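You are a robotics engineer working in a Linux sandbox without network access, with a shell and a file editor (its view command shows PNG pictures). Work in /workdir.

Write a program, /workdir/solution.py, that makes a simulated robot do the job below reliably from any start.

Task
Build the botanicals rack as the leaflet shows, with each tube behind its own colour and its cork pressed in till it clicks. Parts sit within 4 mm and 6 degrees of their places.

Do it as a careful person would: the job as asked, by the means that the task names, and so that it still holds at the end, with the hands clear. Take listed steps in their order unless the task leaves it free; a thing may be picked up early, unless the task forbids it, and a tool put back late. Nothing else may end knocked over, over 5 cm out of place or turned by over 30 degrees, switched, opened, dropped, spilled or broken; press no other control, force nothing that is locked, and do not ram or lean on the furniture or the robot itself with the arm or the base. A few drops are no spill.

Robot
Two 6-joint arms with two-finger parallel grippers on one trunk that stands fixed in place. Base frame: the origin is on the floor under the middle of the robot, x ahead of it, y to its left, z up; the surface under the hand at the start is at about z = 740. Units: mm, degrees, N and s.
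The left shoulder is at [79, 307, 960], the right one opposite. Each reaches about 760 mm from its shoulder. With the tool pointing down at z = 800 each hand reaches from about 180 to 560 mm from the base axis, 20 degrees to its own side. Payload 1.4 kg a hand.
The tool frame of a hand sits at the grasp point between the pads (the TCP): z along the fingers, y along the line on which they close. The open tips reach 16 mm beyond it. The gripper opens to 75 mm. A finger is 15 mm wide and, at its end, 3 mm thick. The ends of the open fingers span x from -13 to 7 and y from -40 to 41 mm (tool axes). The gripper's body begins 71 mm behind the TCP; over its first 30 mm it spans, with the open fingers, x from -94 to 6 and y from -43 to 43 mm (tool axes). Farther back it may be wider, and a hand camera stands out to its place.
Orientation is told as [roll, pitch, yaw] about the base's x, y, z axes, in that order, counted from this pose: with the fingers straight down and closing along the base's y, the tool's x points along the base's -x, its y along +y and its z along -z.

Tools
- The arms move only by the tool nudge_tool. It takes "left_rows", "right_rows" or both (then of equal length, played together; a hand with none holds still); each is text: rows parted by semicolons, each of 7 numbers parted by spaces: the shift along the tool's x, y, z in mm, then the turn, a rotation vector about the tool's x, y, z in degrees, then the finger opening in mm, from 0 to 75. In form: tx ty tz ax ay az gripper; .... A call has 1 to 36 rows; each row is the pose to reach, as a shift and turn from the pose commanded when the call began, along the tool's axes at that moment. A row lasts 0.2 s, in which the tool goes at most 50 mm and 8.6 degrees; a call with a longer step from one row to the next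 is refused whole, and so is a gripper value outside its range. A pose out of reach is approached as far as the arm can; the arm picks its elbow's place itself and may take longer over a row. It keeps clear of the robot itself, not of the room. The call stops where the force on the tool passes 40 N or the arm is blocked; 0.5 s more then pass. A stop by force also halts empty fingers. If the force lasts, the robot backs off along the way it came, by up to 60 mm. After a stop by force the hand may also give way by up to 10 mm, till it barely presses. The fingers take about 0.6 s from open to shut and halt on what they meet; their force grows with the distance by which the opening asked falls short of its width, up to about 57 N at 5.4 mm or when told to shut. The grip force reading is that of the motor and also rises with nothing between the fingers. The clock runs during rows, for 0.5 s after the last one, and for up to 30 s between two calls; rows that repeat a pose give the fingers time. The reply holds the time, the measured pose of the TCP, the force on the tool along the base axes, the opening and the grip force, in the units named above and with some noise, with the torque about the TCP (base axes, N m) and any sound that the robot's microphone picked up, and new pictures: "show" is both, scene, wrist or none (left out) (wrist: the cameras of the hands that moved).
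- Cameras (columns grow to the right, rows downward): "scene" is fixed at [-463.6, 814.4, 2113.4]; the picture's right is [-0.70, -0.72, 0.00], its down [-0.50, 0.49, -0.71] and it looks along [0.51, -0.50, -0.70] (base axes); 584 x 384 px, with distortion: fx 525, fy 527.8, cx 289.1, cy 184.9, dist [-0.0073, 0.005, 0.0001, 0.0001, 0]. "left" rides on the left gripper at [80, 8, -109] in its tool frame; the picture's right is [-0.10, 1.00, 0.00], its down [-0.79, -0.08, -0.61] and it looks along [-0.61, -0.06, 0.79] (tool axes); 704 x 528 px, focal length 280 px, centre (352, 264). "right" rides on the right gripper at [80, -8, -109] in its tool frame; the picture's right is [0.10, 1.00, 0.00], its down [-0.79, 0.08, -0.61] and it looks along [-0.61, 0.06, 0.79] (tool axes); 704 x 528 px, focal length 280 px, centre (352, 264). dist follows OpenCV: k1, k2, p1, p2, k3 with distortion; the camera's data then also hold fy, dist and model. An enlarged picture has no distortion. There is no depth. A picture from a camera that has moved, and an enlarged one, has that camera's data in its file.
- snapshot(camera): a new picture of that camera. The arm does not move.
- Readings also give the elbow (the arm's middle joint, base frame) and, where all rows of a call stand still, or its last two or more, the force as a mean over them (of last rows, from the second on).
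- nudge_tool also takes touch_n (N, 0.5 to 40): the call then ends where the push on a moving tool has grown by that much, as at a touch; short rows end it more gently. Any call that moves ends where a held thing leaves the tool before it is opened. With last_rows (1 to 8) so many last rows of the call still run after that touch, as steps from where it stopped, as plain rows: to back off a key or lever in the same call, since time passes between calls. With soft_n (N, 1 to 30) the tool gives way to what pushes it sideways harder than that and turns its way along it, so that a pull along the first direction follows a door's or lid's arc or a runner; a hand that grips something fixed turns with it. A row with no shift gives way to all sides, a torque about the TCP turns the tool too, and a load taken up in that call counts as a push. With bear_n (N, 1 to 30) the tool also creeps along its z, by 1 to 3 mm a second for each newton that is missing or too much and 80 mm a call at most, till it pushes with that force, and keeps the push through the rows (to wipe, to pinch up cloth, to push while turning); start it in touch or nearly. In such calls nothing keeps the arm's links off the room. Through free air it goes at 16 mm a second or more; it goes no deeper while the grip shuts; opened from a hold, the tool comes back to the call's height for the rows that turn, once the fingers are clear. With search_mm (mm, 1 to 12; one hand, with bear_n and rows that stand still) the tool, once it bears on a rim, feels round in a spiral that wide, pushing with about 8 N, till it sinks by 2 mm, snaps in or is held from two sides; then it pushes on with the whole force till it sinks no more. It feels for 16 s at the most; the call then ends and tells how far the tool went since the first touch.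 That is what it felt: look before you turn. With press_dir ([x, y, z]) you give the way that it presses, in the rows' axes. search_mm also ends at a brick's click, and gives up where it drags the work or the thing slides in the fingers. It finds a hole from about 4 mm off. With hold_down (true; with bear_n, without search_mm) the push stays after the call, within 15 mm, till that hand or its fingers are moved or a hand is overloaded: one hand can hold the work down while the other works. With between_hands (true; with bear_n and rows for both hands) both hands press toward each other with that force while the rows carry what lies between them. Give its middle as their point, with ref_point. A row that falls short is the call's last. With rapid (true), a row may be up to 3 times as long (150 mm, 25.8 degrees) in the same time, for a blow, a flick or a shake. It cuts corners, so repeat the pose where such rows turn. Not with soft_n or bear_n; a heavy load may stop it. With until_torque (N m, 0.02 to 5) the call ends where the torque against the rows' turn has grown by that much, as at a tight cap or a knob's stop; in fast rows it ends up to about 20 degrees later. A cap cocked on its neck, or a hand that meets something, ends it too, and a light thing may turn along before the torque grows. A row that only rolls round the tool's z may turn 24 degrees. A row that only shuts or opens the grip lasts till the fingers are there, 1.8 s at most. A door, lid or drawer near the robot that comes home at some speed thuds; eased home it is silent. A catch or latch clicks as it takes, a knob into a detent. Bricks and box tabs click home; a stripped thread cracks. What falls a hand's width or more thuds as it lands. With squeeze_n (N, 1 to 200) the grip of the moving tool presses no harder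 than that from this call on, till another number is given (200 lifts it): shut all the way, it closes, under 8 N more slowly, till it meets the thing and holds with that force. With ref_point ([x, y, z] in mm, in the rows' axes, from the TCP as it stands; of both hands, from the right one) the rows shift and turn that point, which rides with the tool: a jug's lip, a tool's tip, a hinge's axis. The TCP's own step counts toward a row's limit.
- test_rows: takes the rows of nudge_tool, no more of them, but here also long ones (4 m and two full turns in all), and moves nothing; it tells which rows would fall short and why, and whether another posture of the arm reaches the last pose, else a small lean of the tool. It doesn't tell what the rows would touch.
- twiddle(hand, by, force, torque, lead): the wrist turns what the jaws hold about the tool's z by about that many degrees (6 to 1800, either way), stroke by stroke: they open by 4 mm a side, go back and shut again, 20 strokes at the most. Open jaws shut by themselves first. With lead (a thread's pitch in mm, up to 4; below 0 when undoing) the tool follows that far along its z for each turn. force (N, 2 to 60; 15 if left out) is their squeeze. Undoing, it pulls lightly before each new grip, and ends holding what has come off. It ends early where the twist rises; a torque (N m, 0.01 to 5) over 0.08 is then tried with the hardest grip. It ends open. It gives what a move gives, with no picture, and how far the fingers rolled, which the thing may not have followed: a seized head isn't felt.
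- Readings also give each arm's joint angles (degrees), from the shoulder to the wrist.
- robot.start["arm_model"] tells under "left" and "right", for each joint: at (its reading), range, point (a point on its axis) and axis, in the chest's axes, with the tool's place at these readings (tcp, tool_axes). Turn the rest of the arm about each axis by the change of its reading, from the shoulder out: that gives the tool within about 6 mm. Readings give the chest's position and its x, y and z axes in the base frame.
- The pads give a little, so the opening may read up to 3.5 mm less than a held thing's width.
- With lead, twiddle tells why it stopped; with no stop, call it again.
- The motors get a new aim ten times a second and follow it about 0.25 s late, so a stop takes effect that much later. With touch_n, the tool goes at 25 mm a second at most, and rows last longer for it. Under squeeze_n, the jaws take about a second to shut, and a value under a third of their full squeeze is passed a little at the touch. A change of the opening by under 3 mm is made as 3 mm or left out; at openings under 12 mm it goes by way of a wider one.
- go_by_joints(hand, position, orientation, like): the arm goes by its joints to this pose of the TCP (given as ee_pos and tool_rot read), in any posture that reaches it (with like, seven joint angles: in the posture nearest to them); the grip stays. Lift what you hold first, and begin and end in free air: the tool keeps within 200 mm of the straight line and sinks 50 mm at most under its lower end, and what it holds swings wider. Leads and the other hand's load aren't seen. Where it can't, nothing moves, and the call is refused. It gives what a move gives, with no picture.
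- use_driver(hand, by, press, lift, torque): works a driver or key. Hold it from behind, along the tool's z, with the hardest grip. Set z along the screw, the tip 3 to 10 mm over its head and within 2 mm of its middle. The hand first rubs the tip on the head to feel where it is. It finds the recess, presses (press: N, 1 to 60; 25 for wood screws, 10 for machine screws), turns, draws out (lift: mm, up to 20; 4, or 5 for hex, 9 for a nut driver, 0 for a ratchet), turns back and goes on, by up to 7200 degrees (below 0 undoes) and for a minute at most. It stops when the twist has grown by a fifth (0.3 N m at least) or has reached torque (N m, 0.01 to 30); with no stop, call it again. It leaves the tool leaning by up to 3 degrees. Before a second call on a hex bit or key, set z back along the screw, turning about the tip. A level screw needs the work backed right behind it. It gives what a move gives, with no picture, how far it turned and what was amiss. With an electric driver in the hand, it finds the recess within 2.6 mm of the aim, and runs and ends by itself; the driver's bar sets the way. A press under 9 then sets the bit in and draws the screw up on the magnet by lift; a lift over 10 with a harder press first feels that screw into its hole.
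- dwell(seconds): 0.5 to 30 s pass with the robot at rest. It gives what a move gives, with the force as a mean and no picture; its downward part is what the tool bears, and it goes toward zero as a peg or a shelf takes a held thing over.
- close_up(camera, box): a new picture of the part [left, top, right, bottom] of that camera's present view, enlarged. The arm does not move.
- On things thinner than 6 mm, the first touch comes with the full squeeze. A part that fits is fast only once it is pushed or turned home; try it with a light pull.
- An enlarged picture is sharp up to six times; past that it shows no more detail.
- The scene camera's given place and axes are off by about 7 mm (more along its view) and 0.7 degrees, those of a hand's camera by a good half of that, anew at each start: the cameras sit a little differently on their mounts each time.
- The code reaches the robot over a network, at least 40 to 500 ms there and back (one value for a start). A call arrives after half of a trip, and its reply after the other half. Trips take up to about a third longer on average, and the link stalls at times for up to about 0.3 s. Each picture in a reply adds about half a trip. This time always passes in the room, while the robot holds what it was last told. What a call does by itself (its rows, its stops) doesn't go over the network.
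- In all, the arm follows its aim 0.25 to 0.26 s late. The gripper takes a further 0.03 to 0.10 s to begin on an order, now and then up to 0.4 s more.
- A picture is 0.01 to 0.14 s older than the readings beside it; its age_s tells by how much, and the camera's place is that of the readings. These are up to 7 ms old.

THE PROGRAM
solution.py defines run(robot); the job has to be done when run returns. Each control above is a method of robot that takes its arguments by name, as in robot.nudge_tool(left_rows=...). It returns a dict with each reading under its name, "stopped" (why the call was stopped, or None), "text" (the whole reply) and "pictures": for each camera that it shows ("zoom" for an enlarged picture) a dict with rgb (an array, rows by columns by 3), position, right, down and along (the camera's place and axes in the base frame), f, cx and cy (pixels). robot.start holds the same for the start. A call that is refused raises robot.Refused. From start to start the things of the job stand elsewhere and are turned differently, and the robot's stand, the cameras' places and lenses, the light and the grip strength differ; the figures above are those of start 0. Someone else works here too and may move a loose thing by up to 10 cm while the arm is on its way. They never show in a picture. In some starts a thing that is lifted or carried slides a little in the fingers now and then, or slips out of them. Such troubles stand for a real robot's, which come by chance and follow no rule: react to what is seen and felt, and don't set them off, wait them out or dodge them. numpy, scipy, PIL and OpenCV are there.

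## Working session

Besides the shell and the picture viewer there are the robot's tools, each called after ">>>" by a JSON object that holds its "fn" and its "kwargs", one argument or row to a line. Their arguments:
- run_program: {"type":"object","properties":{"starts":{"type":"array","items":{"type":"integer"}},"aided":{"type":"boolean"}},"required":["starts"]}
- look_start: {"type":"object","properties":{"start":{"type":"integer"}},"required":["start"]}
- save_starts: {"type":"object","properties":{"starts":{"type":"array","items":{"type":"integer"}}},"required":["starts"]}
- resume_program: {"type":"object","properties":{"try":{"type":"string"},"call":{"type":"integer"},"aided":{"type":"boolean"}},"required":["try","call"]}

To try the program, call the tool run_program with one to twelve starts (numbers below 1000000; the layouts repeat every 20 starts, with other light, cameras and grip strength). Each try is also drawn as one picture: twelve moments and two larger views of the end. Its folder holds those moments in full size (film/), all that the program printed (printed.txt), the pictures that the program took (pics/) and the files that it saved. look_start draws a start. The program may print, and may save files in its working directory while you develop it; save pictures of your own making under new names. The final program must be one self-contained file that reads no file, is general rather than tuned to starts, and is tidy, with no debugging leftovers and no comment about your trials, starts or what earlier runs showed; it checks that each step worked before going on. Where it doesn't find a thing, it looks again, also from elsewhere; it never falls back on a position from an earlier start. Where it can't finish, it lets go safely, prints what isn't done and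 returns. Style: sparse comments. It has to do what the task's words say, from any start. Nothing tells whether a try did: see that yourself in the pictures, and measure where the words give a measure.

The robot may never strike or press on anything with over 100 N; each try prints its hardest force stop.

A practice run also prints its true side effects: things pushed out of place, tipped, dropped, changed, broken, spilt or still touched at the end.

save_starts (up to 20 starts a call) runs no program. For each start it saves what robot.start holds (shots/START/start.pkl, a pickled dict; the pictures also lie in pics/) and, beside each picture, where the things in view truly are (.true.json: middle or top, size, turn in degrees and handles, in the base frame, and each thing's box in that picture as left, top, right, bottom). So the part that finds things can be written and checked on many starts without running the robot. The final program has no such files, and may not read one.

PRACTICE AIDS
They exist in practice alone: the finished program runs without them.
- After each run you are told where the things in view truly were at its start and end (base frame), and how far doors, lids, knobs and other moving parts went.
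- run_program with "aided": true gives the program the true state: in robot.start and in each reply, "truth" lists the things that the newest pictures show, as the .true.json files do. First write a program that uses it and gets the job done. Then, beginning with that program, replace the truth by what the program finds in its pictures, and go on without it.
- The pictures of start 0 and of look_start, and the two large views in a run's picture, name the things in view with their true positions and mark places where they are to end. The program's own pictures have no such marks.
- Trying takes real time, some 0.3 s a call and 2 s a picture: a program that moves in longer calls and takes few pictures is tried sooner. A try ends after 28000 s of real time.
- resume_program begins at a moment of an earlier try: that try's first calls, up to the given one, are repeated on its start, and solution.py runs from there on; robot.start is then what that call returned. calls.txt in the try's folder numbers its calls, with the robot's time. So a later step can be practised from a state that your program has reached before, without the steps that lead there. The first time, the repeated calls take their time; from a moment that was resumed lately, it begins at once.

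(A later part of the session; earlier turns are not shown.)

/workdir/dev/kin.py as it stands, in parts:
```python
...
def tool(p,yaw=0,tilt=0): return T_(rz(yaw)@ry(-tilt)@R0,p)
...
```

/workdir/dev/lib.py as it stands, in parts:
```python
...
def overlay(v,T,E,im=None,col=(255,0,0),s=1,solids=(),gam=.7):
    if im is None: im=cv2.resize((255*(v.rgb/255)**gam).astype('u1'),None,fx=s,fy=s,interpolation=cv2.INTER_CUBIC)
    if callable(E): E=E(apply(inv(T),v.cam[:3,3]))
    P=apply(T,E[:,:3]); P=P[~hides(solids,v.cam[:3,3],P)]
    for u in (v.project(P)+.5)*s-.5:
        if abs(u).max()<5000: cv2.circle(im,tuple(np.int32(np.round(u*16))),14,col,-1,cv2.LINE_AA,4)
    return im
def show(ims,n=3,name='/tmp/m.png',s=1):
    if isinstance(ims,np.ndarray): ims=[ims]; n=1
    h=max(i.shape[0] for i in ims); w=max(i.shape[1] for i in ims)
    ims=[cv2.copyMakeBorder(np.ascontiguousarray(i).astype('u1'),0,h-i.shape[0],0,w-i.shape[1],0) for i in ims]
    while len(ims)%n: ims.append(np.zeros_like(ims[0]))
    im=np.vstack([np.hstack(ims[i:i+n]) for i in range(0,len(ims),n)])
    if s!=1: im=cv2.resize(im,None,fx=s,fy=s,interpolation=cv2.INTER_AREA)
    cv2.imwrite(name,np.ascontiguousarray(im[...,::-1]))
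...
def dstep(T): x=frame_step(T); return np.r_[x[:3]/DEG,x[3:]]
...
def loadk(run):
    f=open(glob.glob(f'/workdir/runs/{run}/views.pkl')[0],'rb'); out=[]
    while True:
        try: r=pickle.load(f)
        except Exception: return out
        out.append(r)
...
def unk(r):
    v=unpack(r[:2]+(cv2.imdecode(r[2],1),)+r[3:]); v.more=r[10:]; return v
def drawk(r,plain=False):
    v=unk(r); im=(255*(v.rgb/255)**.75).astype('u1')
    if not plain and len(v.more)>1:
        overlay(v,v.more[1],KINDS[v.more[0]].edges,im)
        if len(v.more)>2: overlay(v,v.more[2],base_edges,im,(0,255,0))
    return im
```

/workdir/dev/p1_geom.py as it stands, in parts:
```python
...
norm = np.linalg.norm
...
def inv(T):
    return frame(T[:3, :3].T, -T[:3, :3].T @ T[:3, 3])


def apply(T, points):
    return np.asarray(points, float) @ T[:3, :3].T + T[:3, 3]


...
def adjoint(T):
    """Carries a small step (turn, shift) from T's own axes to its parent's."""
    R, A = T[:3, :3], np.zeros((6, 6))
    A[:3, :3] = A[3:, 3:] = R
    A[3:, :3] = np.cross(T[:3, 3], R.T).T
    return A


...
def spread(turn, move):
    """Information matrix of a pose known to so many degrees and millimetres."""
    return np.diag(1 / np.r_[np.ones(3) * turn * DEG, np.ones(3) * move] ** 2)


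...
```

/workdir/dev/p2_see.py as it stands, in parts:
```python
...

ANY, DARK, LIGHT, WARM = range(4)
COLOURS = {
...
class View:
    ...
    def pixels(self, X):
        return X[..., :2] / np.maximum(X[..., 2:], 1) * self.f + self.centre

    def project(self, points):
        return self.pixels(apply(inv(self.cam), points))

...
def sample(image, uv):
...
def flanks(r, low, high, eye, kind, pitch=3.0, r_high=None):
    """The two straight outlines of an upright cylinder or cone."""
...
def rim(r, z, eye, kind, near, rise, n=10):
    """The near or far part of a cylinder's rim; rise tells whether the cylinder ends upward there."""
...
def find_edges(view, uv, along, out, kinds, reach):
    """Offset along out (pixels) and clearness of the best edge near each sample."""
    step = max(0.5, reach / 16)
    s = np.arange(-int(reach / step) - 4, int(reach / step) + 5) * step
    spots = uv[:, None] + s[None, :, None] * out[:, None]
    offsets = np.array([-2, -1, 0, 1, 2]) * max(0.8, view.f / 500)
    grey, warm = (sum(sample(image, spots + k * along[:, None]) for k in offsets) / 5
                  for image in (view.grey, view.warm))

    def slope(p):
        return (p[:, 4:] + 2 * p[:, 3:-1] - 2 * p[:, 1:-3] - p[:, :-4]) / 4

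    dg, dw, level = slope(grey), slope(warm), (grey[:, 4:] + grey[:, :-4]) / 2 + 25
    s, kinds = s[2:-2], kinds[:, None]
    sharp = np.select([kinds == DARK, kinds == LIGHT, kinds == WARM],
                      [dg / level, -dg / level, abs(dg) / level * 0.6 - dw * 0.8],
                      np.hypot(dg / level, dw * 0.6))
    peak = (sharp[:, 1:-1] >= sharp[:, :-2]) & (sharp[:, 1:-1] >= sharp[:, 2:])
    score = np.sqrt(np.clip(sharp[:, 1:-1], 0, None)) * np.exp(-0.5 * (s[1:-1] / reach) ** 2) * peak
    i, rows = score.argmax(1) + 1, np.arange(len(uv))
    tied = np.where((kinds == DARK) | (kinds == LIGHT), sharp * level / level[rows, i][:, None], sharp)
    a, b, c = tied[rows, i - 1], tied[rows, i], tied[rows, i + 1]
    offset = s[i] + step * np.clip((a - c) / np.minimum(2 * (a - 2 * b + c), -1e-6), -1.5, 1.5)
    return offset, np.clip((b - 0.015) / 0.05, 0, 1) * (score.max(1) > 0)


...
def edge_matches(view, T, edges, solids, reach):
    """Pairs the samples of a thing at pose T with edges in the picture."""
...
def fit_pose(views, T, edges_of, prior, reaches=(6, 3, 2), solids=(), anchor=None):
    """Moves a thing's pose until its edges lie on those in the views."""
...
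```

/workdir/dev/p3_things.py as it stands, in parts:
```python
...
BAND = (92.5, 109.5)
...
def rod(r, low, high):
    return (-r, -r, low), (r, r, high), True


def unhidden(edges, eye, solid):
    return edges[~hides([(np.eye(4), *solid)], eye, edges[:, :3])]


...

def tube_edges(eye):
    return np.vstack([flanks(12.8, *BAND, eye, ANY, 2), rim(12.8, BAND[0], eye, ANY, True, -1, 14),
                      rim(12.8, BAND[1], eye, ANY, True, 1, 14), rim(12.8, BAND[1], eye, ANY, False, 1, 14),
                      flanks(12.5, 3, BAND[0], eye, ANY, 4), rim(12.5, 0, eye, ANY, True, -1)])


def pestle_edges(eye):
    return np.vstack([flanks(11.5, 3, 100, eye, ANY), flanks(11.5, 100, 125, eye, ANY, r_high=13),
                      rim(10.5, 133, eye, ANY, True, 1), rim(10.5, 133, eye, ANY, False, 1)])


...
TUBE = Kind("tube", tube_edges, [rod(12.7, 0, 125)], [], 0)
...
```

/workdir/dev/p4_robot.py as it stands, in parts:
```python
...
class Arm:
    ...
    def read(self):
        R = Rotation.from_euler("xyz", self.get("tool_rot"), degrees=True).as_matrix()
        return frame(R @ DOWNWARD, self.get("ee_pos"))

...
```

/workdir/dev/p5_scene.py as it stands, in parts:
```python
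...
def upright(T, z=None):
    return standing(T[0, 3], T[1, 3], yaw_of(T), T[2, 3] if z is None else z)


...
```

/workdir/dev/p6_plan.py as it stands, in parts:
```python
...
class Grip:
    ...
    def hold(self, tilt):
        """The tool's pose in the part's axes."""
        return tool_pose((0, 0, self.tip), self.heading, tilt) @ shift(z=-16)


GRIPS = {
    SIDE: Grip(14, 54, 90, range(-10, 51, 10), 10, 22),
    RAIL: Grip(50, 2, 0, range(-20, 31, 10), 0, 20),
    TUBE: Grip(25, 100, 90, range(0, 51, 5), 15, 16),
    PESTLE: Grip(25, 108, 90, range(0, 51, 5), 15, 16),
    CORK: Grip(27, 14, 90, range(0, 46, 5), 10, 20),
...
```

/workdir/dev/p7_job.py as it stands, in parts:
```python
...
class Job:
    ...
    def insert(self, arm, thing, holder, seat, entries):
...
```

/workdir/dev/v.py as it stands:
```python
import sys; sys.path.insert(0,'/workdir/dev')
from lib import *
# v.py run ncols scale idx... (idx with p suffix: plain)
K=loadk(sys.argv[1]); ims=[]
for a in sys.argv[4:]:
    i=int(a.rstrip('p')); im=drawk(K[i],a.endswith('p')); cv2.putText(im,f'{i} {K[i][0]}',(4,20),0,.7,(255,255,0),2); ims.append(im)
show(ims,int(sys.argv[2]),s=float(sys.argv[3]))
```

>>> {"fn": "run_program", "kwargs": {
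  "starts": [1]
}}

```text
start 1: the program ran to its end; ended at 521 s after 316 calls; force stops 2, the hardest at 90 N; side effects: none; picture: runs/011_start1/film.png
truly, at the start (base frame, mm): slate rack base middle [406.0, -49.0, 752.0], turned -96.0 degrees; rack side middle [323.0, 171.0, 786.0], turned -79.0 degrees; rack side middle [325.0, 299.0, 786.0], turned -63.0 degrees; holed rail middle [278.0, -20.0, 746.0], turned -92.0 degrees; juniper tube middle [459.0, -361.0, 807.0], turned -102.0 degrees; coriander tube middle [412.0, -295.0, 807.0], turned -102.0 degrees; pink pepper tube middle [448.0, -415.0, 807.0], turned -102.0 degrees; lemon peel tube middle [389.0, -402.0, 807.0], turned -102.0 degrees; cardamom tube middle [401.0, -348.0, 807.0], turned -102.0 degrees; pestle middle [471.0, -307.0, 813.0], turned -102.0 degrees; cork middle [421.0, 175.0, 753.0], turned -99.0 degrees; cork middle [344.0, 225.0, 753.0], turned -81.0 degrees; cork middle [487.0, 331.0, 753.0], turned 104.0 degrees; cork middle [470.0, 166.0, 753.0], turned -98.0 degrees; cork middle [559.0, 265.0, 753.0], turned -75.0 degrees; leaflet middle [633.0, 15.0, 873.0], turned -94.0 degrees
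truly, at the end (base frame, mm): slate rack base middle [405.0, -50.0, 752.0], turned -96.0 degrees; rack side middle [383.0, -192.0, 800.0], turned -95.0 degrees; rack side middle [409.0, 87.0, 801.0], turned -96.0 degrees; holed rail middle [387.0, -55.0, 837.0], turned -94.0 degrees; juniper tube middle [413.0, -380.0, 807.0], turned -126.0 degrees; coriander tube middle [515.0, -16.0, 752.0], turned -12.0 degrees; pink pepper tube middle [381.0, -425.0, 807.0], turned -116.0 degrees; lemon peel tube middle [388.0, -75.0, 827.0], turned -36.0 degrees; pestle middle [445.0, -336.0, 813.0], turned -126.0 degrees; cork middle [421.0, 175.0, 753.0], turned -99.0 degrees; cork middle [344.0, 225.0, 753.0], turned -81.0 degrees; cork middle [487.0, 331.0, 753.0], turned 104.0 degrees; cork middle [470.0, 166.0, 753.0], turned -98.0 degrees; cork middle [559.0, 265.0, 753.0], turned -75.0 degrees; filling block middle [389.0, -362.0, 758.0], turned -127.0 degrees; collar middle [562.0, -730.0, 744.0], turned -90.0 degrees
fail
```

```bash
cd /workdir; grep -n "PLAN" runs/011_start1/log.txt; awk '/PLAN rail/,/PLAN green/' runs/011_start1/log.txt | grep -v snapshot | cut -c1-210 | head -130
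```

```text
53:PLAN side right 20
122:PLAN side left 10
193:PLAN rail right 0
257:PLAN yellow right 15
352:PLAN green right 15
452:PLAN brown right 20
550:PLAN pink right 15
PLAN rail right 0
travel left [406.0 95.0 891.0] [230.0 400.0 1000.0]
 #103 l 2 [-3.6 -0.5 -19.7 -0.0 0.0 0.0 22.0]  -> [416.2 85.6 895.7] F [-0.6 0.9 -1.2] w 22.00  
 #104 l 13 [175.4 293.4 -150.9 -3.6 7.1 -25.8 22.0]  -> [242.8 398.6 1000.8] F [-0.1 -1.1 -0.8] w 22.00  
travel right [268.0 -18.0 793.0]
 #105 r 19 [104.4 386.1 198.8 -3.4 -1.8 -108.3 70.0]  -> [275.3 -13.4 797.2] F [-1.6 -2.7 -0.1] w 69.80  
  @12 stand
  stand rail 0.98 209 [0.0 0.0 -0.0 2.1 0.9 -0.2]
 #107 r 3 [-5.0 2.0 14.0 0.0 -0.5 -0.4 70.0]  -> [275.1 -5.3 784.0] F [-0.2 0.3 0.9] w 69.80  
 #108 r 1 [2.6 1.6 0.5 -0.5 0.4 0.1 70.0]  -> [273.2 -8.0 783.1] F [1.0 0.4 0.8] w 69.80  
 #109 r 3 [0.2 -0.0 18.7 -0.1 -0.1 0.1 70.0] {'touch_n': 20} -> [272.1 -7.4 765.4] F [0.5 0.2 0.0] w 69.80  
 #110 r 1 [0.2 -1.1 3.0 0.2 -0.0 0.0 70.0]  -> [272.8 -7.4 761.6] F [0.9 1.9 -1.0] w 69.80  
  @13 stand
  stand rail 0.97 160 [0.0 -0.0 -0.2 -1.0 -1.1 -0.1]
 #112 close_up 
  @14 standz
  standz rail 0.96 321 [0.0 -0.0 -0.2 -0.9 -1.0 -0.1]
 #113 r 1 [1.1 -1.4 0.3 0.0 0.1 0.2 70.0]  -> [273.3 -8.4 760.9] F [0.6 -0.6 1.2] w 69.80  
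 #114 r 1 [0.1 -0.9 -0.4 0.1 0.1 0.1 70.0]  -> [273.1 -8.5 760.7] F [-0.4 -1.0 0.5] w 69.80  
 #115 r 1 [-0.1 -1.1 -0.6 0.1 -0.0 0.1 70.0]  -> [274.6 -9.2 761.1] F [-0.7 -1.2 -0.1] w 69.80  
grasp miss [0.2 0.2 0.2 0.7 -0.5 0.2]
 #116 r 2 [0.0 0.0 0.0 0.0 0.0 0.0 0.0]  -> [275.2 -8.7 761.1] F [0.3 1.0 0.8] w 49.70  
width 49.70
 #117 r 6 [-0.7 -0.8 -39.9 -0.0 0.0 -0.0 0.0]  -> [273.9 -11.8 793.1] F [-1.5 0.6 -2.0] w 49.70  
travel right [267.0 -20.0 870.0] [395.0 -46.0 903.0] [395.0 -46.0 883.0]
 #118 r 5 [-1.5 -1.7 -79.9 -0.0 0.1 -0.0 0.0]  -> [274.3 -12.4 873.4] F [-0.9 0.2 -0.9] w 49.70  
 #119 r 6 [24.4 -130.8 -32.1 1.1 -0.4 4.1 0.0]  -> [405.8 -38.5 911.9] F [0.1 0.9 -0.3] w 49.70  
 #120 r 1 [3.2 1.6 6.0 -0.4 0.8 -0.2 0.0]  -> [403.4 -41.5 904.2] F [-3.7 -3.1 -1.8] w 49.70  
 #121 r 2 [-0.0 -0.1 18.5 0.2 -0.1 -0.2 0.0]  -> [404.8 -41.4 887.8] F [0.2 1.1 0.4] w 49.70  
  rack 0.67 72 [-0.0 0.1 -0.0 0.0 0.9 0.3]
  held 0.97 127 [-0.0 0.4 0.0 0.1 0.3 0.4] [0.0 0.4 -0.0 -0.2 0.3 -0.4]
  @15 held
 #123 r 4 [0.5 0.2 16.3 -0.0 -0.4 -0.1 0.0]  -> [404.9 -40.6 872.5] F [0.3 -0.4 0.0] w 49.70  
 #124 r 1 [0.9 -0.1 0.9 -0.1 -0.3 0.4 0.0]  -> [403.0 -41.0 868.5] F [-2.8 -2.6 -1.5] w 49.70  
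 #125 r 1 [0.1 -2.1 -3.0 0.3 -0.2 0.4 0.0]  -> [404.6 -42.8 869.6] F [-1.1 -0.5 -1.2] w 49.70  
lined [0.3 0.1 -0.1 -1.4 0.3 21.1]
  rack 0.96 76 [-0.0 0.1 -0.1 1.1 0.4 -0.7]
  held 0.92 127 [0.1 0.0 -0.0 -0.0 0.0 0.1] [-0.1 0.4 -0.0 -0.2 0.3 -0.5]
  @16 held
 #127 r 1 [-0.0 -0.5 2.8 0.4 -0.2 -0.0 0.0]  -> [405.8 -42.3 866.4] F [1.3 0.5 -1.3] w 49.70  
lined [-0.1 -0.0 -0.0 0.5 -0.6 18.6]
 #128 r 1 [0.5 0.6 2.0 -0.1 0.0 -0.0 0.0]  -> [404.8 -42.6 863.6] F [1.3 1.5 -1.3] w 49.70  
creep [0.1 0.1 -0.0 -0.0 0.4 15.8] 0.00
 #129 r 1 [0.1 -0.3 2.0 0.1 -0.1 -0.0 0.0]  -> [405.6 -42.6 863.4] F [0.4 0.3 -0.1] w 49.70  
creep [-0.0 -0.0 -0.0 0.1 -0.4 15.6] 1.78
 #130 r 1 [0.2 0.5 2.0 -0.0 0.0 -0.0 0.0]  -> [405.7 -42.6 861.5] F [0.0 0.9 -1.4] w 49.70  
creep [-0.1 -0.1 -0.0 0.1 -0.5 13.7] 1.88
 #131 r 1 [0.1 0.6 2.0 -0.1 0.1 -0.0 0.0]  -> [405.2 -42.9 859.3] F [-0.5 0.8 -1.1] w 49.70  
creep [-0.1 -0.1 -0.0 -0.3 -0.1 11.5] 1.69
 #132 r 4 [0.5 0.5 14.5 0.0 -0.0 0.0 0.0]  -> [406.0 -43.3 848.9] F [0.6 0.6 0.3] w 49.70  
creep [-0.4 -0.3 0.1 -0.6 -1.1 1.1] 5.79
 #133 r 2 [0.1 0.2 4.1 0.0 -0.0 -0.0 0.0]  -> [405.8 -43.1 848.4] F [0.2 0.9 0.2] w 49.70  
creep [-0.4 -0.3 0.1 -0.5 -0.9 0.6] 9.38
 #134 r 2 [0.0 0.0 0.0 0.0 0.0 0.0 58.0]  -> [405.4 -43.1 848.1] F [-0.1 -0.4 0.4] w 58.30  
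open [-0.4 -0.2 0.1 -0.6 -0.5 0.3]
 #135 r 6 [-1.4 -1.4 -40.0 -0.0 0.0 -0.0 58.0]  -> [406.1 -44.1 880.4] F [0.2 -0.4 0.0] w 58.30  
  rack 0.90 358 [-0.5 -0.3 -0.0 1.4 -0.5 -0.5]
  mounted rail 0.88 197 [-0.3 0.3 -0.1 0.1 -0.1 -0.4]
  @17 mounted
PLAN yellow right 15
travel right [376.0 -400.0 930.0] [376.0 -400.0 910.0]
 #137 r 19 [356.3 -17.7 -67.1 17.4 -7.8 104.6 41.0]  -> [386.9 -400.8 935.7] F [1.8 0.2 0.6] w 41.40  
 #138 r 2 [6.6 -1.8 23.2 -0.2 0.5 0.3 41.0]  -> [387.7 -404.6 914.7] F [-0.2 -0.2 1.0] w 41.40  
  @18 stand
  stand yellow 0.80 87 [0.0 -0.1 0.0 1.9 1.5 0.5]
 #140 r 3 [4.7 -0.8 14.9 -0.3 0.4 -0.1 41.0]  -> [386.9 -406.2 899.4] F [0.7 -0.5 0.7] w 41.40  
 #141 r 5 [9.9 0.7 32.9 0.3 0.1 -0.5 41.0] {'touch_n': 20} -> [387.3 -405.1 865.2] F [-0.6 1.3 -0.3] w 41.40  
 #142 r 1 [1.1 -0.5 1.9 0.1 0.1 0.0 41.0]  -> [386.8 -404.9 862.9] F [0.6 0.4 0.3] w 41.40  
  @19 stand
  stand yellow 0.82 87 [0.0 -0.1 0.0 -1.1 0.2 -0.4]
 #144 close_up 
  @20 standz
  standz yellow 0.84 174 [0.0 0.0 -0.0 -1.3 -0.4 0.2]
 #145 r 1 [0.5 0.8 0.5 0.1 0.1 0.0 41.0]  -> [386.5 -405.0 862.1] F [-0.2 0.0 -0.4] w 41.40  
 #146 r 1 [0.0 0.9 -0.2 0.1 -0.1 -0.1 41.0]  -> [387.4 -404.1 861.5] F [-0.7 -0.7 0.8] w 41.40  
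 #147 r 1 [0.3 -0.2 -0.9 -0.1 -0.0 0.2 41.0]  -> [386.0 -403.8 861.2] F [1.2 -0.5 -0.2] w 41.40  
 #148 r 1 [-1.1 -0.0 -0.8 -0.0 -0.2 0.2 41.0]  -> [385.9 -403.4 861.2] F [1.1 -0.9 -0.4] w 41.40  
grasp miss [0.0 0.2 0.1 1.3 0.3 0.8]
 #149 r 2 [0.0 0.0 0.0 0.0 0.0 0.0 0.0]  -> [385.6 -403.8 861.1] F [-0.9 -0.4 -0.5] w 23.80  
width 23.80
 #150 r 6 [-11.3 -0.2 -38.4 -0.0 0.0 -0.0 0.0]  -> [384.0 -403.5 896.5] F [-1.0 0.1 -2.2] w 23.80  
travel right [374.0 -400.0 1035.0] [391.0 -72.0 977.0]
 #151 r 7 [-39.7 -0.7 -134.7 -0.0 -0.0 0.0 0.0]  -> [386.4 -402.5 1041.0] F [-1.4 -0.1 -1.6] w 23.80  
 #152 r 12 [120.5 316.8 25.7 -16.5 -0.4 -53.4 0.0]  -> [401.5 -69.4 979.0] F [-0.9 -1.6 -1.2] w 23.80  
  rack 0.94 436 [0.7 0.0 0.3 -1.8 -0.4 0.9]
  held 0.71 77 [1.2 -0.1 0.0 0.1 4.6 0.6] [0.1 -1.2 -0.0 -2.3 0.1 0.1]
  @21 held
 #154 r 3 [6.0 3.5 11.9 -0.2 0.6 -0.7 0.0]  -> [398.9 -67.6 965.2] F [0.6 0.4 -0.2] w 23.80  
 #155 r 1 [1.0 0.7 -1.0 0.2 -0.1 -0.0 0.0]  -> [398.3 -67.6 964.8] F [0.8 -0.1 -1.2] w 23.80  
 #156 r 1 [0.4 0.4 -1.3 0.3 -0.1 -0.0 0.0]  -> [397.4 -67.6 964.2] F [-1.1 -1.6 -1.0] w 23.80  
lined [-0.2 -0.1 0.1 -0.0 -0.4 95.3]
  rack 0.99 320 [-0.0 0.2 -0.0 -0.4 0.3 -0.4]
 #158 close_up 
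  rack 0.95 628 [0.0 -0.0 0.0 0.3 -0.1 0.3]
  held 0.82 123 [-0.8 -0.4 -0.0 1.0 3.4 -4.7] [0.5 -0.3 -0.1 -6.1 -0.1 5.8]
  @22 held
 #159 r 2 [4.5 -0.6 -3.5 -0.6 -1.1 0.2 0.0]  -> [392.9 -70.7 967.0] F [2.0 2.0 -1.4] w 23.80  
 #160 r 1 [0.0 -0.7 0.7 -0.4 0.1 0.4 0.0]  -> [393.2 -71.1 966.5] F [-0.6 -1.0 -1.3] w 23.80  
lined [-0.0 -0.0 0.1 -0.2 -0.2 93.2]
 #161 r 1 [0.4 -0.2 2.0 0.0 -0.0 0.1 0.0]  -> [393.9 -70.9 966.6] F [0.1 0.5 -0.9] w 23.80  
creep [0.2 -0.0 0.1 0.1 0.9 93.3] 2.12
 #162 r 1 [1.1 0.1 1.8 0.0 0.2 0.1 0.0]  -> [393.0 -71.0 964.0] F [-0.3 0.6 -0.8] w 23.80  
creep [-0.0 0.2 -0.3 -0.6 -0.3 90.7] 1.51
 #163 r 1 [0.3 -0.3 2.0 0.1 -0.0 -0.4 0.0]  -> [392.2 -70.8 959.9] F [-2.6 -2.2 -2.2] w 23.80  
creep [-0.2 0.1 -0.1 -1.0 -1.3 86.6] 0.00
 #164 r 1 [-0.2 -0.9 2.2 0.1 -0.2 -0.1 0.0]  -> [392.9 -71.5 960.1] F [-0.2 0.7 -0.7] w 23.80  
creep [-0.2 0.1 -0.3 -0.0 -1.1 86.8] 2.21
 #165 r 1 [-0.0 0.1 2.1 -0.0 -0.2 -0.3 0.0]  -> [394.2 -70.7 957.6] F [0.5 -0.3 0.2] w 23.80  
creep [0.4 0.1 0.1 -0.0 1.7 84.4] 1.77
 #166 r 11 [20.2 0.2 62.2 0.1 0.4 0.1 0.0]  -> [404.5 -62.4 951.3] F [-1.9 -2.2 21.1] w 23.80  
creep [7.7 0.3 0.2 -1.5 30.0 79.8] 62.61
 #167 r 4 [0.0 0.0 0.0 0.0 0.0 0.0 0.0] {'bear_n': 8, 'search_mm': 4, 'press_dir': [np.float64(0.2913192227942068), np.float64(-0.012099084875502783), np.float64(0.956549383239444)]} -> [403.0 -61.3 952.7] F [2
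SEARCH [8.1 -0.0 0.8 -2.8 30.2 81.4] time: 236.1
 #168 r 10 [30.4 -2.4 54.0 0.1 8.1 0.8 0.0]  -> [412.4 -56.5 922.3] F [0.2 -1.2 19.3] w 23.40  
creep [6.8 -0.0 -0.5 -0.6 37.9 50.4] 31.41
 #169 r 4 [0.0 0.0 0.0 0.0 0.0 0.0 0.0] {'bear_n': 8, 'search_mm': 4, 'press_dir': [np.float64(0.15399161469140127), np.float64(-0.012892071743013024), np.float64(0.9879880450141658)]} -> [412.3 -58.6 919.7] F 
SEARCH [4.5 -0.2 -0.5 1.4 31.9 47.1] time: 255.7
 #170 r 7 [26.5 0.7 23.7 -0.3 4.5 -0.5 0.0]  -> [409.4 -59.5 914.6] F [1.2 0.2 18.0] w 23.40  
creep [5.4 -0.1 0.3 0.1 30.9 42.3] 23.31
 #171 r 4 [0.0 0.0 0.0 0.0 0.0 0.0 0.0] {'bear_n': 8, 'search_mm': 4, 'press_dir': [np.float64(0.07636957167233716), np.float64(-0.01655486196182789), np.float64(0.9969421372717743)]} -> [412.1 -61.9 914.1] F [
SEARCH [2.2 0.3 1.2 2.6 25.0 41.0] time: 274.8
 #172 r 6 [22.2 3.5 20.4 0.3 2.2 1.2 0.0]  -> [406.8 -62.9 906.5] F [3.4 1.2 12.5] w 23.40  
creep [4.4 0.3 1.0 0.5 24.7 34.0] 15.00
 #173 r 4 [0.0 0.0 0.0 0.0 0.0 0.0 0.0] {'bear_n': 8, 'search_mm': 4, 'press_dir': [np.float64(0.038499056819746615), np.float64(-0.012868382271422084), np.float64(0.9991757740066122)]} -> [406.7 -63.1 904.4] F
SEARCH [0.4 -0.1 -1.1 1.9 16.1 31.1] time: 293.6
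 #174 r 5 [15.9 1.3 11.6 -0.1 0.4 -1.1 0.0]  -> [402.3 -64.6 894.3] F [4.2 1.8 7.6] w 23.40  
creep [2.1 -0.3 -0.4 1.3 15.2 21.3] 2.31
 #175 r 3 [11.0 0.5 1.5 -0.3 2.1 -0.4 0.0]  -> [401.0 -65.3 891.0] F [5.6 2.5 7.4] w 23.40  
creep [2.1 -0.3 -0.2 1.1 13.8 18.0] 1.03
 #176 r 3 [9.4 0.5 1.9 -0.3 2.1 -0.2 0.0]  -> [400.3 -66.1 890.3] F [5.0 0.8 8.5] w 23.40  
```

View /workdir/runs/011_start1/film.png

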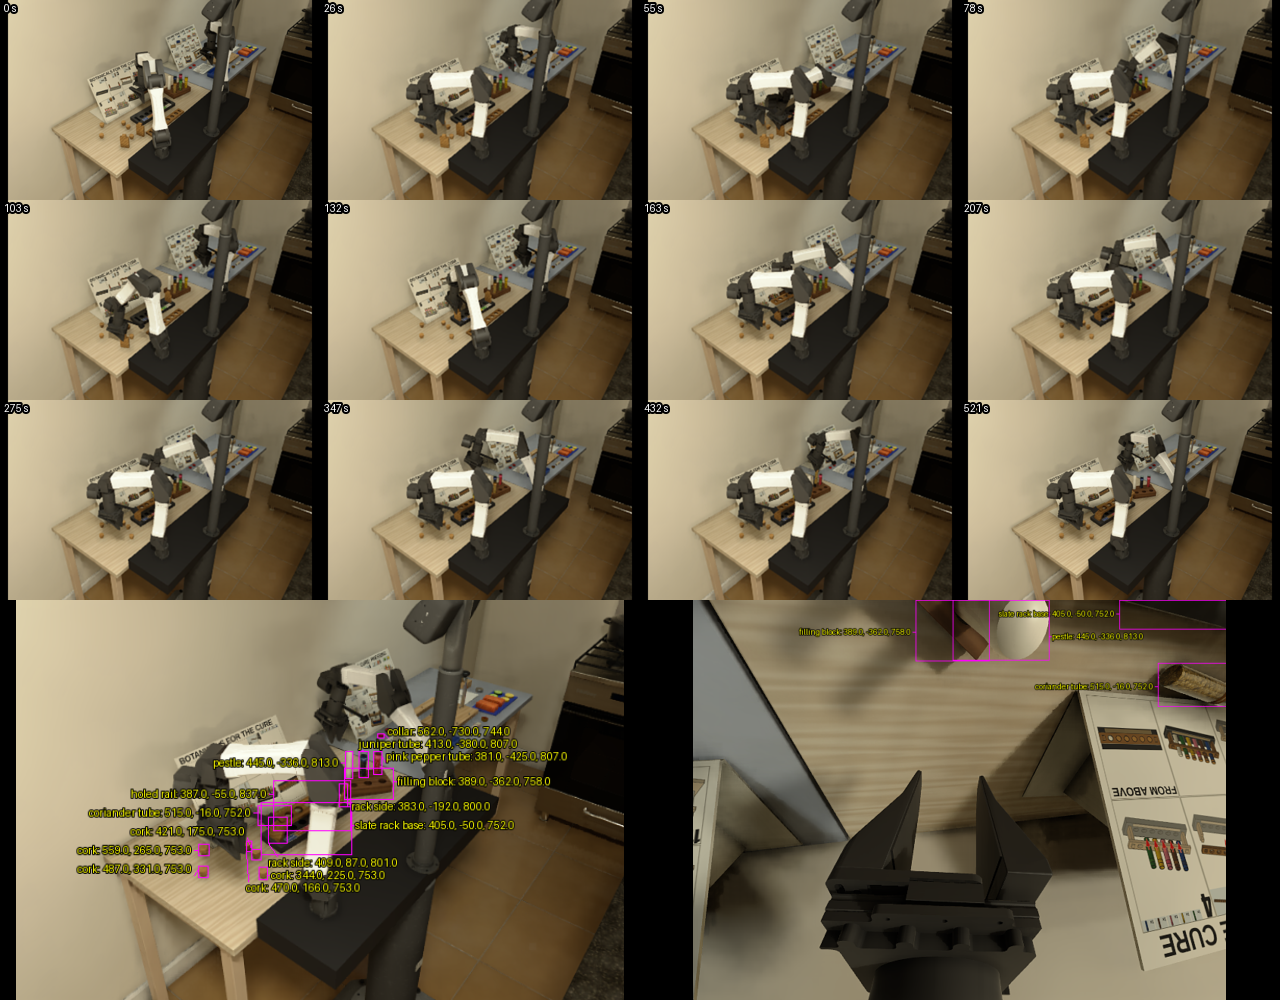

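```bash
cd /workdir; grep -n "@2[3-9]\|@3[0-9]" runs/011_start1/log.txt | tr '\n' ' '; python3 dev/v.py 011_start1 3 .85 20 20p 16 21 22 22p
```

```text
351:  @23 mounted 358:  @24 stand 370:  @25 stand 373:  @26 standz 399:  @27 held 409:  @28 held 451:  @29 mounted 461:  @30 stand 473:  @31 stand 476:  @32 standz 502:  @33 held 512:  @34 held 549:  @35 mounted 562:  @36 stand 
```

View /tmp/m.png

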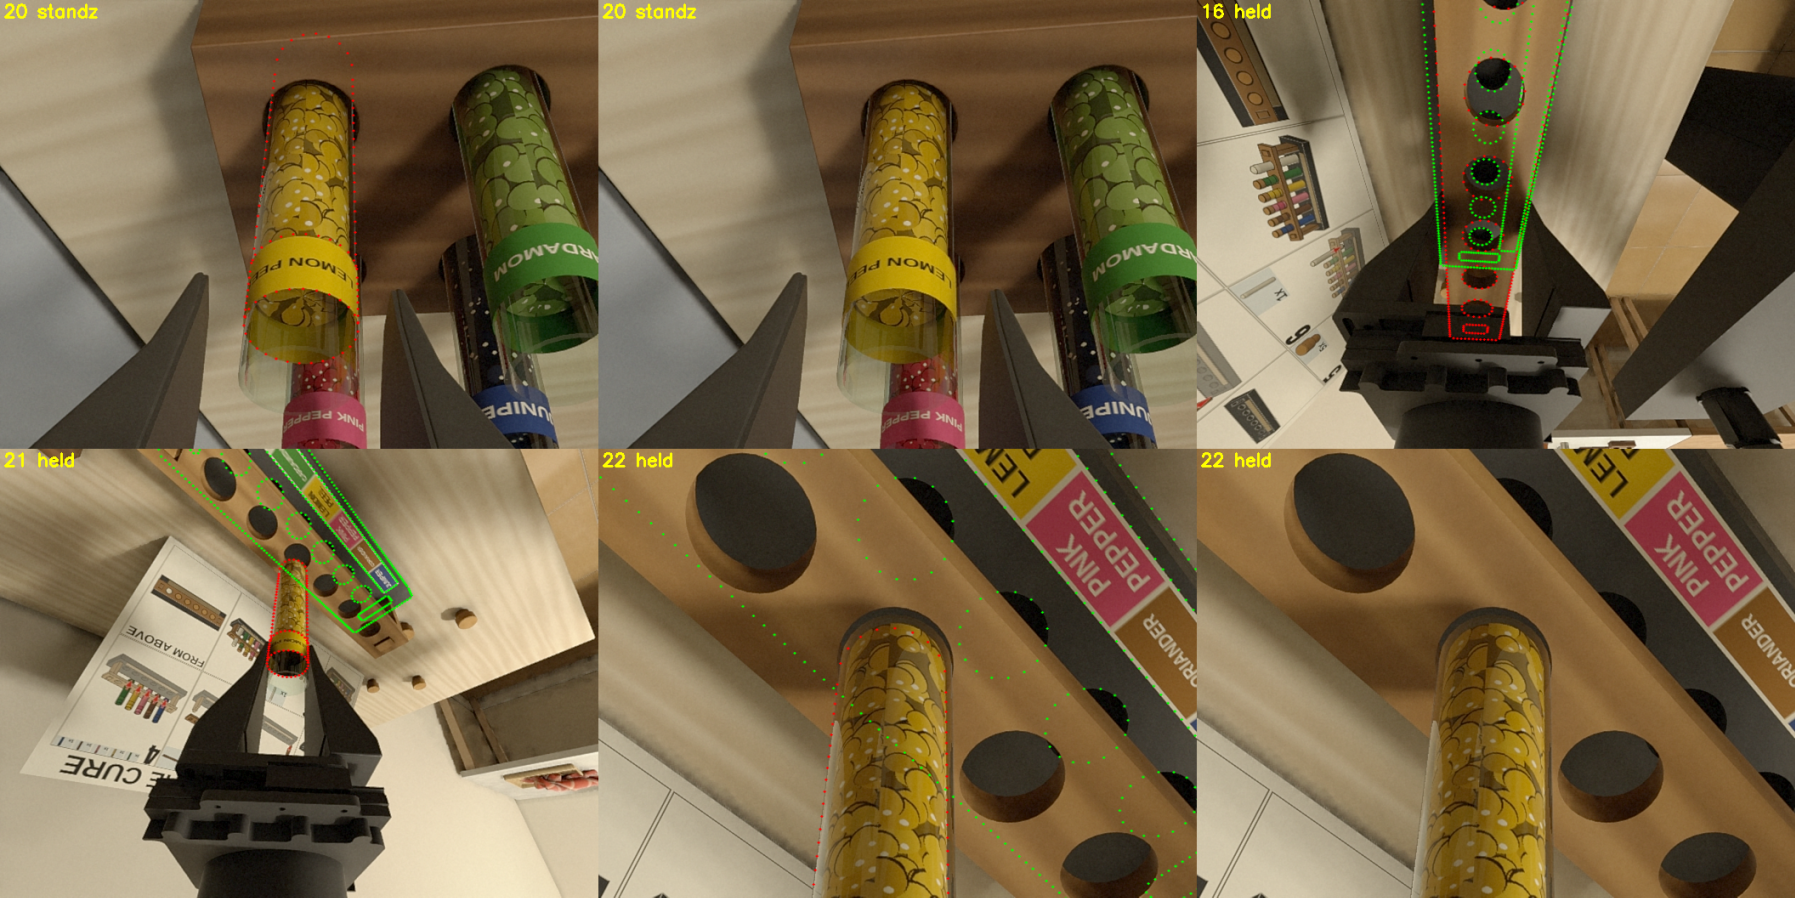

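```bash
cd /workdir; python3 - <<'E'
import sys; sys.path.insert(0,'/workdir/dev')
from lib import *
K=loadk('011_start1'); ims=[]
for i in (21,27,33):
    v=unk(K[i]); uv=v.project(apply(v.more[1],[[0,0,0],[0,0,125]])); c=np.int32(uv.mean(0)); im=drawk(K[i],True)
    ims.append(cv2.resize(im[c[1]-95:c[1]+95,c[0]-70:c[0]+70],None,fx=528/190,fy=528/190,interpolation=cv2.INTER_CUBIC))
for i in (28,34,32): ims.append(drawk(K[i],True)[:,158:547])
show(ims,6,s=.8)
E
awk '/PLAN green/,/PLAN pink/' runs/011_start1/log.txt | grep "held 0\|rack 0\|lined\|PLAN\|stand"
```

```text
PLAN green right 15
  @24 stand
  stand green 0.66 87 [-0.0 0.1 -0.1 -0.6 6.9 -0.7]
  @25 stand
  stand green 0.78 87 [0.1 0.1 0.0 -0.1 -5.5 1.2]
  @26 standz
  standz green 0.86 174 [0.3 -0.1 0.0 0.4 -5.1 1.3]
  rack 0.94 445 [-0.5 -0.2 -0.0 1.3 0.3 0.2]
  held 0.73 81 [0.5 0.1 0.0 -0.5 4.3 -2.5] [-0.1 -0.5 0.0 -2.6 0.3 3.3]
lined [-0.1 -0.2 0.2 0.0 0.6 93.7]
  rack 0.92 472 [-0.1 0.0 -0.1 0.7 0.6 -0.1]
  rack 0.89 686 [-0.0 -0.0 -0.1 0.2 -0.2 0.2]
  held 0.73 125 [0.8 -0.1 -0.0 0.4 -1.3 2.9] [0.0 -1.2 -0.0 -0.5 0.1 -0.2]
lined [-0.1 0.3 0.0 -0.3 0.4 93.6]
  rack 0.80 606 [1.0 0.1 0.3 -1.6 -0.3 0.2]
PLAN brown right 20
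  @30 stand
  stand brown 0.76 87 [-0.0 -0.1 0.0 -0.7 4.8 -1.2]
  @31 stand
  stand brown 0.83 87 [-0.0 0.1 -0.0 0.9 0.3 0.4]
  @32 standz
  standz brown 0.83 174 [0.2 0.0 0.0 1.0 -0.7 1.4]
  rack 0.90 250 [-0.0 -0.4 -0.2 -0.2 -1.0 1.1]
  held 0.63 82 [-0.1 0.1 0.0 -0.6 1.4 -2.6] [-0.1 0.1 -0.0 -0.6 0.4 3.0]
lined [-0.8 -0.2 0.2 0.8 0.6 89.7]
  rack 0.98 195 [-0.2 0.1 -0.1 1.2 1.1 -0.2]
  rack 0.93 388 [-0.0 -0.1 -0.0 0.4 -0.2 0.4]
  held 0.59 123 [0.6 0.3 -0.0 -0.4 2.3 -0.8] [-0.3 -0.5 0.1 -1.3 0.3 4.2]
lined [0.3 0.4 -0.3 -1.0 -0.8 95.2]
  rack 0.39 216 [-0.3 0.2 0.3 3.0 -2.2 3.3]
PLAN pink right 15
```

View /tmp/m.png

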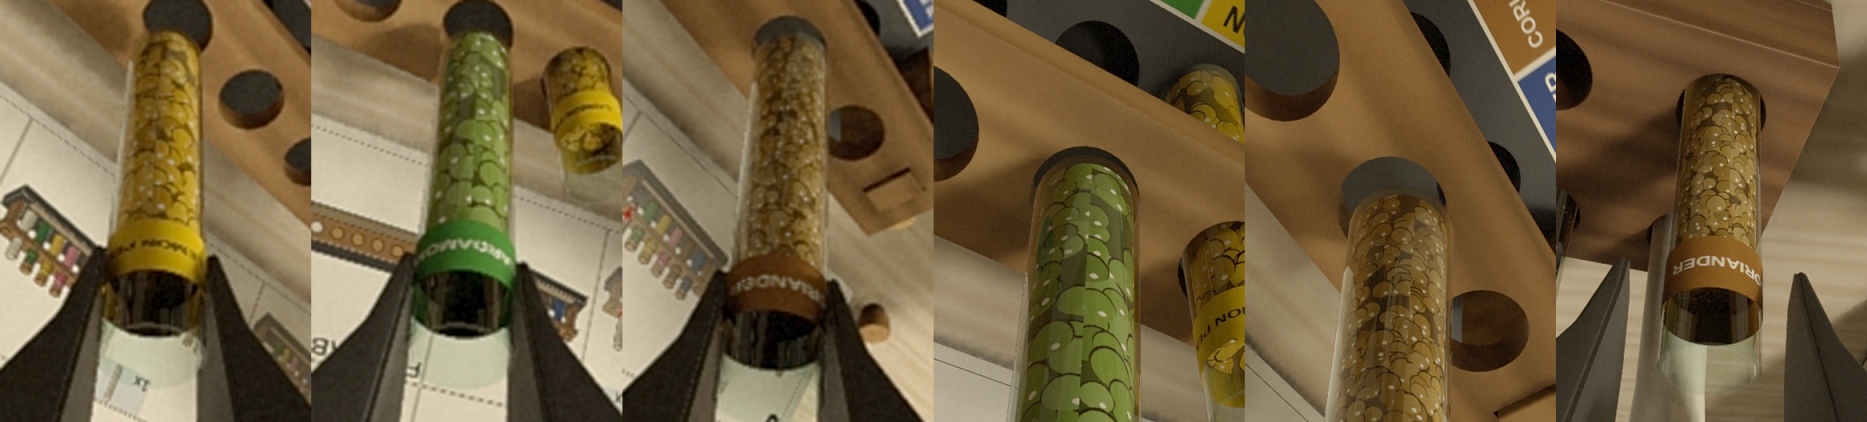

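```bash
cd /workdir; python3 - <<'E'
s=open('dev/p2_see.py').read()
s=s.replace("ANY, DARK, LIGHT, WARM = range(4)","ANY, DARK, LIGHT, WARM, FILL = range(5)")
s=s.replace('''                      np.hypot(dg / level, dw * 0.6))
    peak''','''                      np.hypot(dg / level, dw * 0.6))
    filled = kinds[:, 0] == FILL
    if filled.any():
        tones = sum(sample(view.tones, spots[filled] + 1.5 * k * along[filled, None]) for k in offsets) / 5
        unlike = norm((tones - np.median(tones[:, :3], (0, 1))) * [0.25, 1, 0.7], axis=2)
        sharp[filled] = slope(np.clip(unlike, 0.08, 0.7)) * 1.2
    peak''')
s=s.replace('''    sharp = np.select([kinds == DARK, kinds == LIGHT, kinds == WARM],
                      [light, -light, 0.3 * abs(light) - warm], 0.6 * np.hypot(light, warm))''','''    sharp = np.select([kinds == DARK, kinds == LIGHT, kinds == WARM],
                      [light, -light, 0.3 * abs(light) - warm], 0.6 * np.hypot(light, warm))''')
open('dev/p2_see.py','w').write(s)
s=open('dev/p3_things.py').read()
a=s.index('def tube_edges'); b=s.index('def pestle_edges')
s=s[:a]+'''def tube_edges(eye, R=10.5, Z=3.0):
    """The glass hardly shows: the band and the contents stand for the tube."""
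    contents = np.vstack([flanks(R, Z + 1, BAND[0], eye, FILL, 3), rim(R, Z, eye, FILL, True, -1, 16)])
    return np.vstack([flanks(12.8, *BAND, eye, ANY, 2), rim(12.8, BAND[0], eye, ANY, True, -1, 10),
                      rim(12.8, BAND[1], eye, ANY, True, 1, 16), rim(12.8, BAND[1], eye, ANY, False, 1, 16),
                      unhidden(contents, eye, rod(12.8, *BAND))])


'''+s[b:]
open('dev/p3_things.py','w').write(s)
E
cat > /tmp/t34.py <<'E'
import sys; sys.path.insert(0,'/workdir/dev')
from lib import *
K=loadk('011_start1')
def res(v,T,R,Z,sel):
    E=tube_edges(apply(inv(T),v.cam[:3,3]),R,Z); E=E[sel(E)]
    P,t,out,c=edge_matches(v,T,E,(),3*v.f/280); X=apply(inv(v.cam)@T,P)
    d=((t-v.pixels(X))*out).sum(1)*X[:,2]/v.f; k=c>.3
    return np.r_[np.percentile(d[k],[25,50,75]),k.sum(),len(k)] if k.sum() else None
band=lambda eye:(lambda E:E[E[:,9]!=FILL])(tube_edges(eye))
ims=[]
for i in (20,26,32):
    v=unk(K[i]); T=upright(v.more[1]); f=fit_pose([v],T,band,spread(.3,6),(4,3,2,2))
    print(i,round(f.good,2),dstep(inv(T)@f.T),'flank',res(v,f.T,10.5,3,lambda E:(E[:,9]==FILL)&(E[:,2]>40)))
for i,tilt in ((21,15),(22,15),(27,15),(28,15),(33,20),(34,20)):
    v=unk(K[i]); tool=v.cam@inv(v.mount); h=GRIPS[TUBE].hold(tilt); T=tool@inv(h); c=adjoint(inv(h))
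    f=fit_pose([v],T,tube_edges,c.T@spread([.6,2,.6],[1.5,.7,1.5])@c,(4,3,2,2))
    print(i,round(f.good,2),dstep(inv(tool)@f.T@h),'flank',res(v,f.T,10.5,3,lambda E:(E[:,9]==FILL)&(E[:,2]>3.5)),'bot',res(v,f.T,10.5,3,lambda E:(E[:,9]==FILL)&(E[:,2]<3.5)))
    if i%2==(0 if i<23 else 0) : ims.append(overlay(v,f.T,tube_edges)[:,158:547])
show(ims,3)
E
python3 /tmp/t34.py
```

```text
20 0.77 [-0.02  0.07  0.   -0.32 -0.54  0.25] flank [-0.62 -0.19  0.57 30.   30.  ]
26 0.79 [ 0.04  0.   -0.    0.03 -1.15  0.53] flank [ 0.63  0.68  0.74 28.   28.  ]
32 0.89 [-0.01  0.01 -0.    0.03 -1.72  0.95] flank [-0.05  0.09  0.67 29.   30.  ]
21 0.71 [-0.37  0.97  0.07 -1.39  0.46 -1.17] flank [-0.02  0.33  0.71 54.   54.  ] bot [-0.28 -0.07  0.41 15.   15.  ]
22 0.53 [-0.07 -0.56  0.02  0.17 -0.11 -0.41] flank [-0.04  0.33  0.62 49.   49.  ] bot [-0.12  0.02  0.22 15.   15.  ]
27 0.75 [-0.14  1.24  0.02 -0.33  0.39 -0.23] flank [ 0.    0.24  0.66 54.   54.  ] bot [-0.38 -0.26 -0.08 14.   15.  ]
28 0.56 [ 0.02  0.39 -0.    0.09 -0.08 -0.19] flank [-0.01  0.15  0.87 49.   49.  ] bot [-0.42 -0.33 -0.16 15.   15.  ]
33 0.53 [-0.21 -1.21  0.05  0.84  0.28  0.55] flank [-1.21 -0.47  0.   49.   54.  ] bot [-1.18 -0.99 -0.52 11.   15.  ]
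34 0.47 [-0.19 -0.29  0.06 -0.08  0.18  0.12] flank [-0.32 -0.03  0.66 42.   42.  ] bot [-0.79 -0.16  0.12 14.   15.  ]
```

View /tmp/m.png

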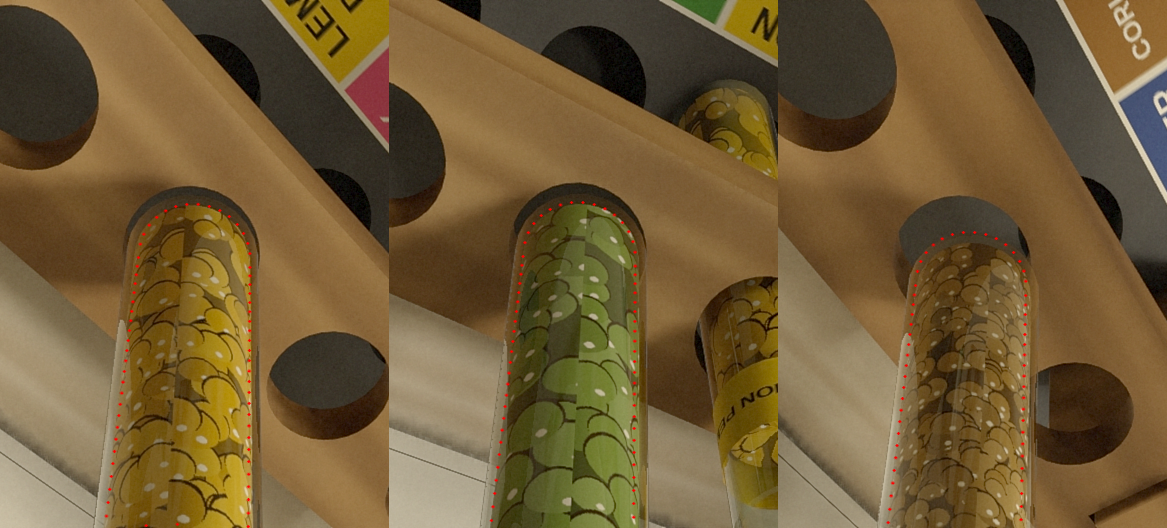

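```bash
cd /workdir; python3 - <<'E'
import sys; sys.path.insert(0,'/workdir/dev')
from lib import *
K=loadk('011_start1'); ims=[]
for i in (22,28,34):
    v=unk(K[i]); sl=(slice(160,380),slice(250,450)); big=lambda a: cv2.resize(a,None,fx=2,fy=2,interpolation=cv2.INTER_CUBIC)
    t=v.tones[sl]; m=np.median(t[130:200,70:130],(0,1)); print(m, v.f)
    u=norm((t-m)*[.25,1,.7],axis=2)
    ims+=[big(np.clip(255*(v.rgb[sl]/200)**.7,0,255)),big(np.dstack([np.clip(u/.7*255,0,255)]*3)),big(np.dstack([np.clip((t[...,1]+t[...,2])/2*255,0,255)]*3))]
show([np.clip(i,0,255) for i in ims[:3]+ims[6:]],3,s=1)
E
```

```text
[4.15 0.35 1.5 ] 1118.7
[ 4.07 -0.02  0.94] 1118.7
[3.84 0.37 0.9 ] 1070.1
```

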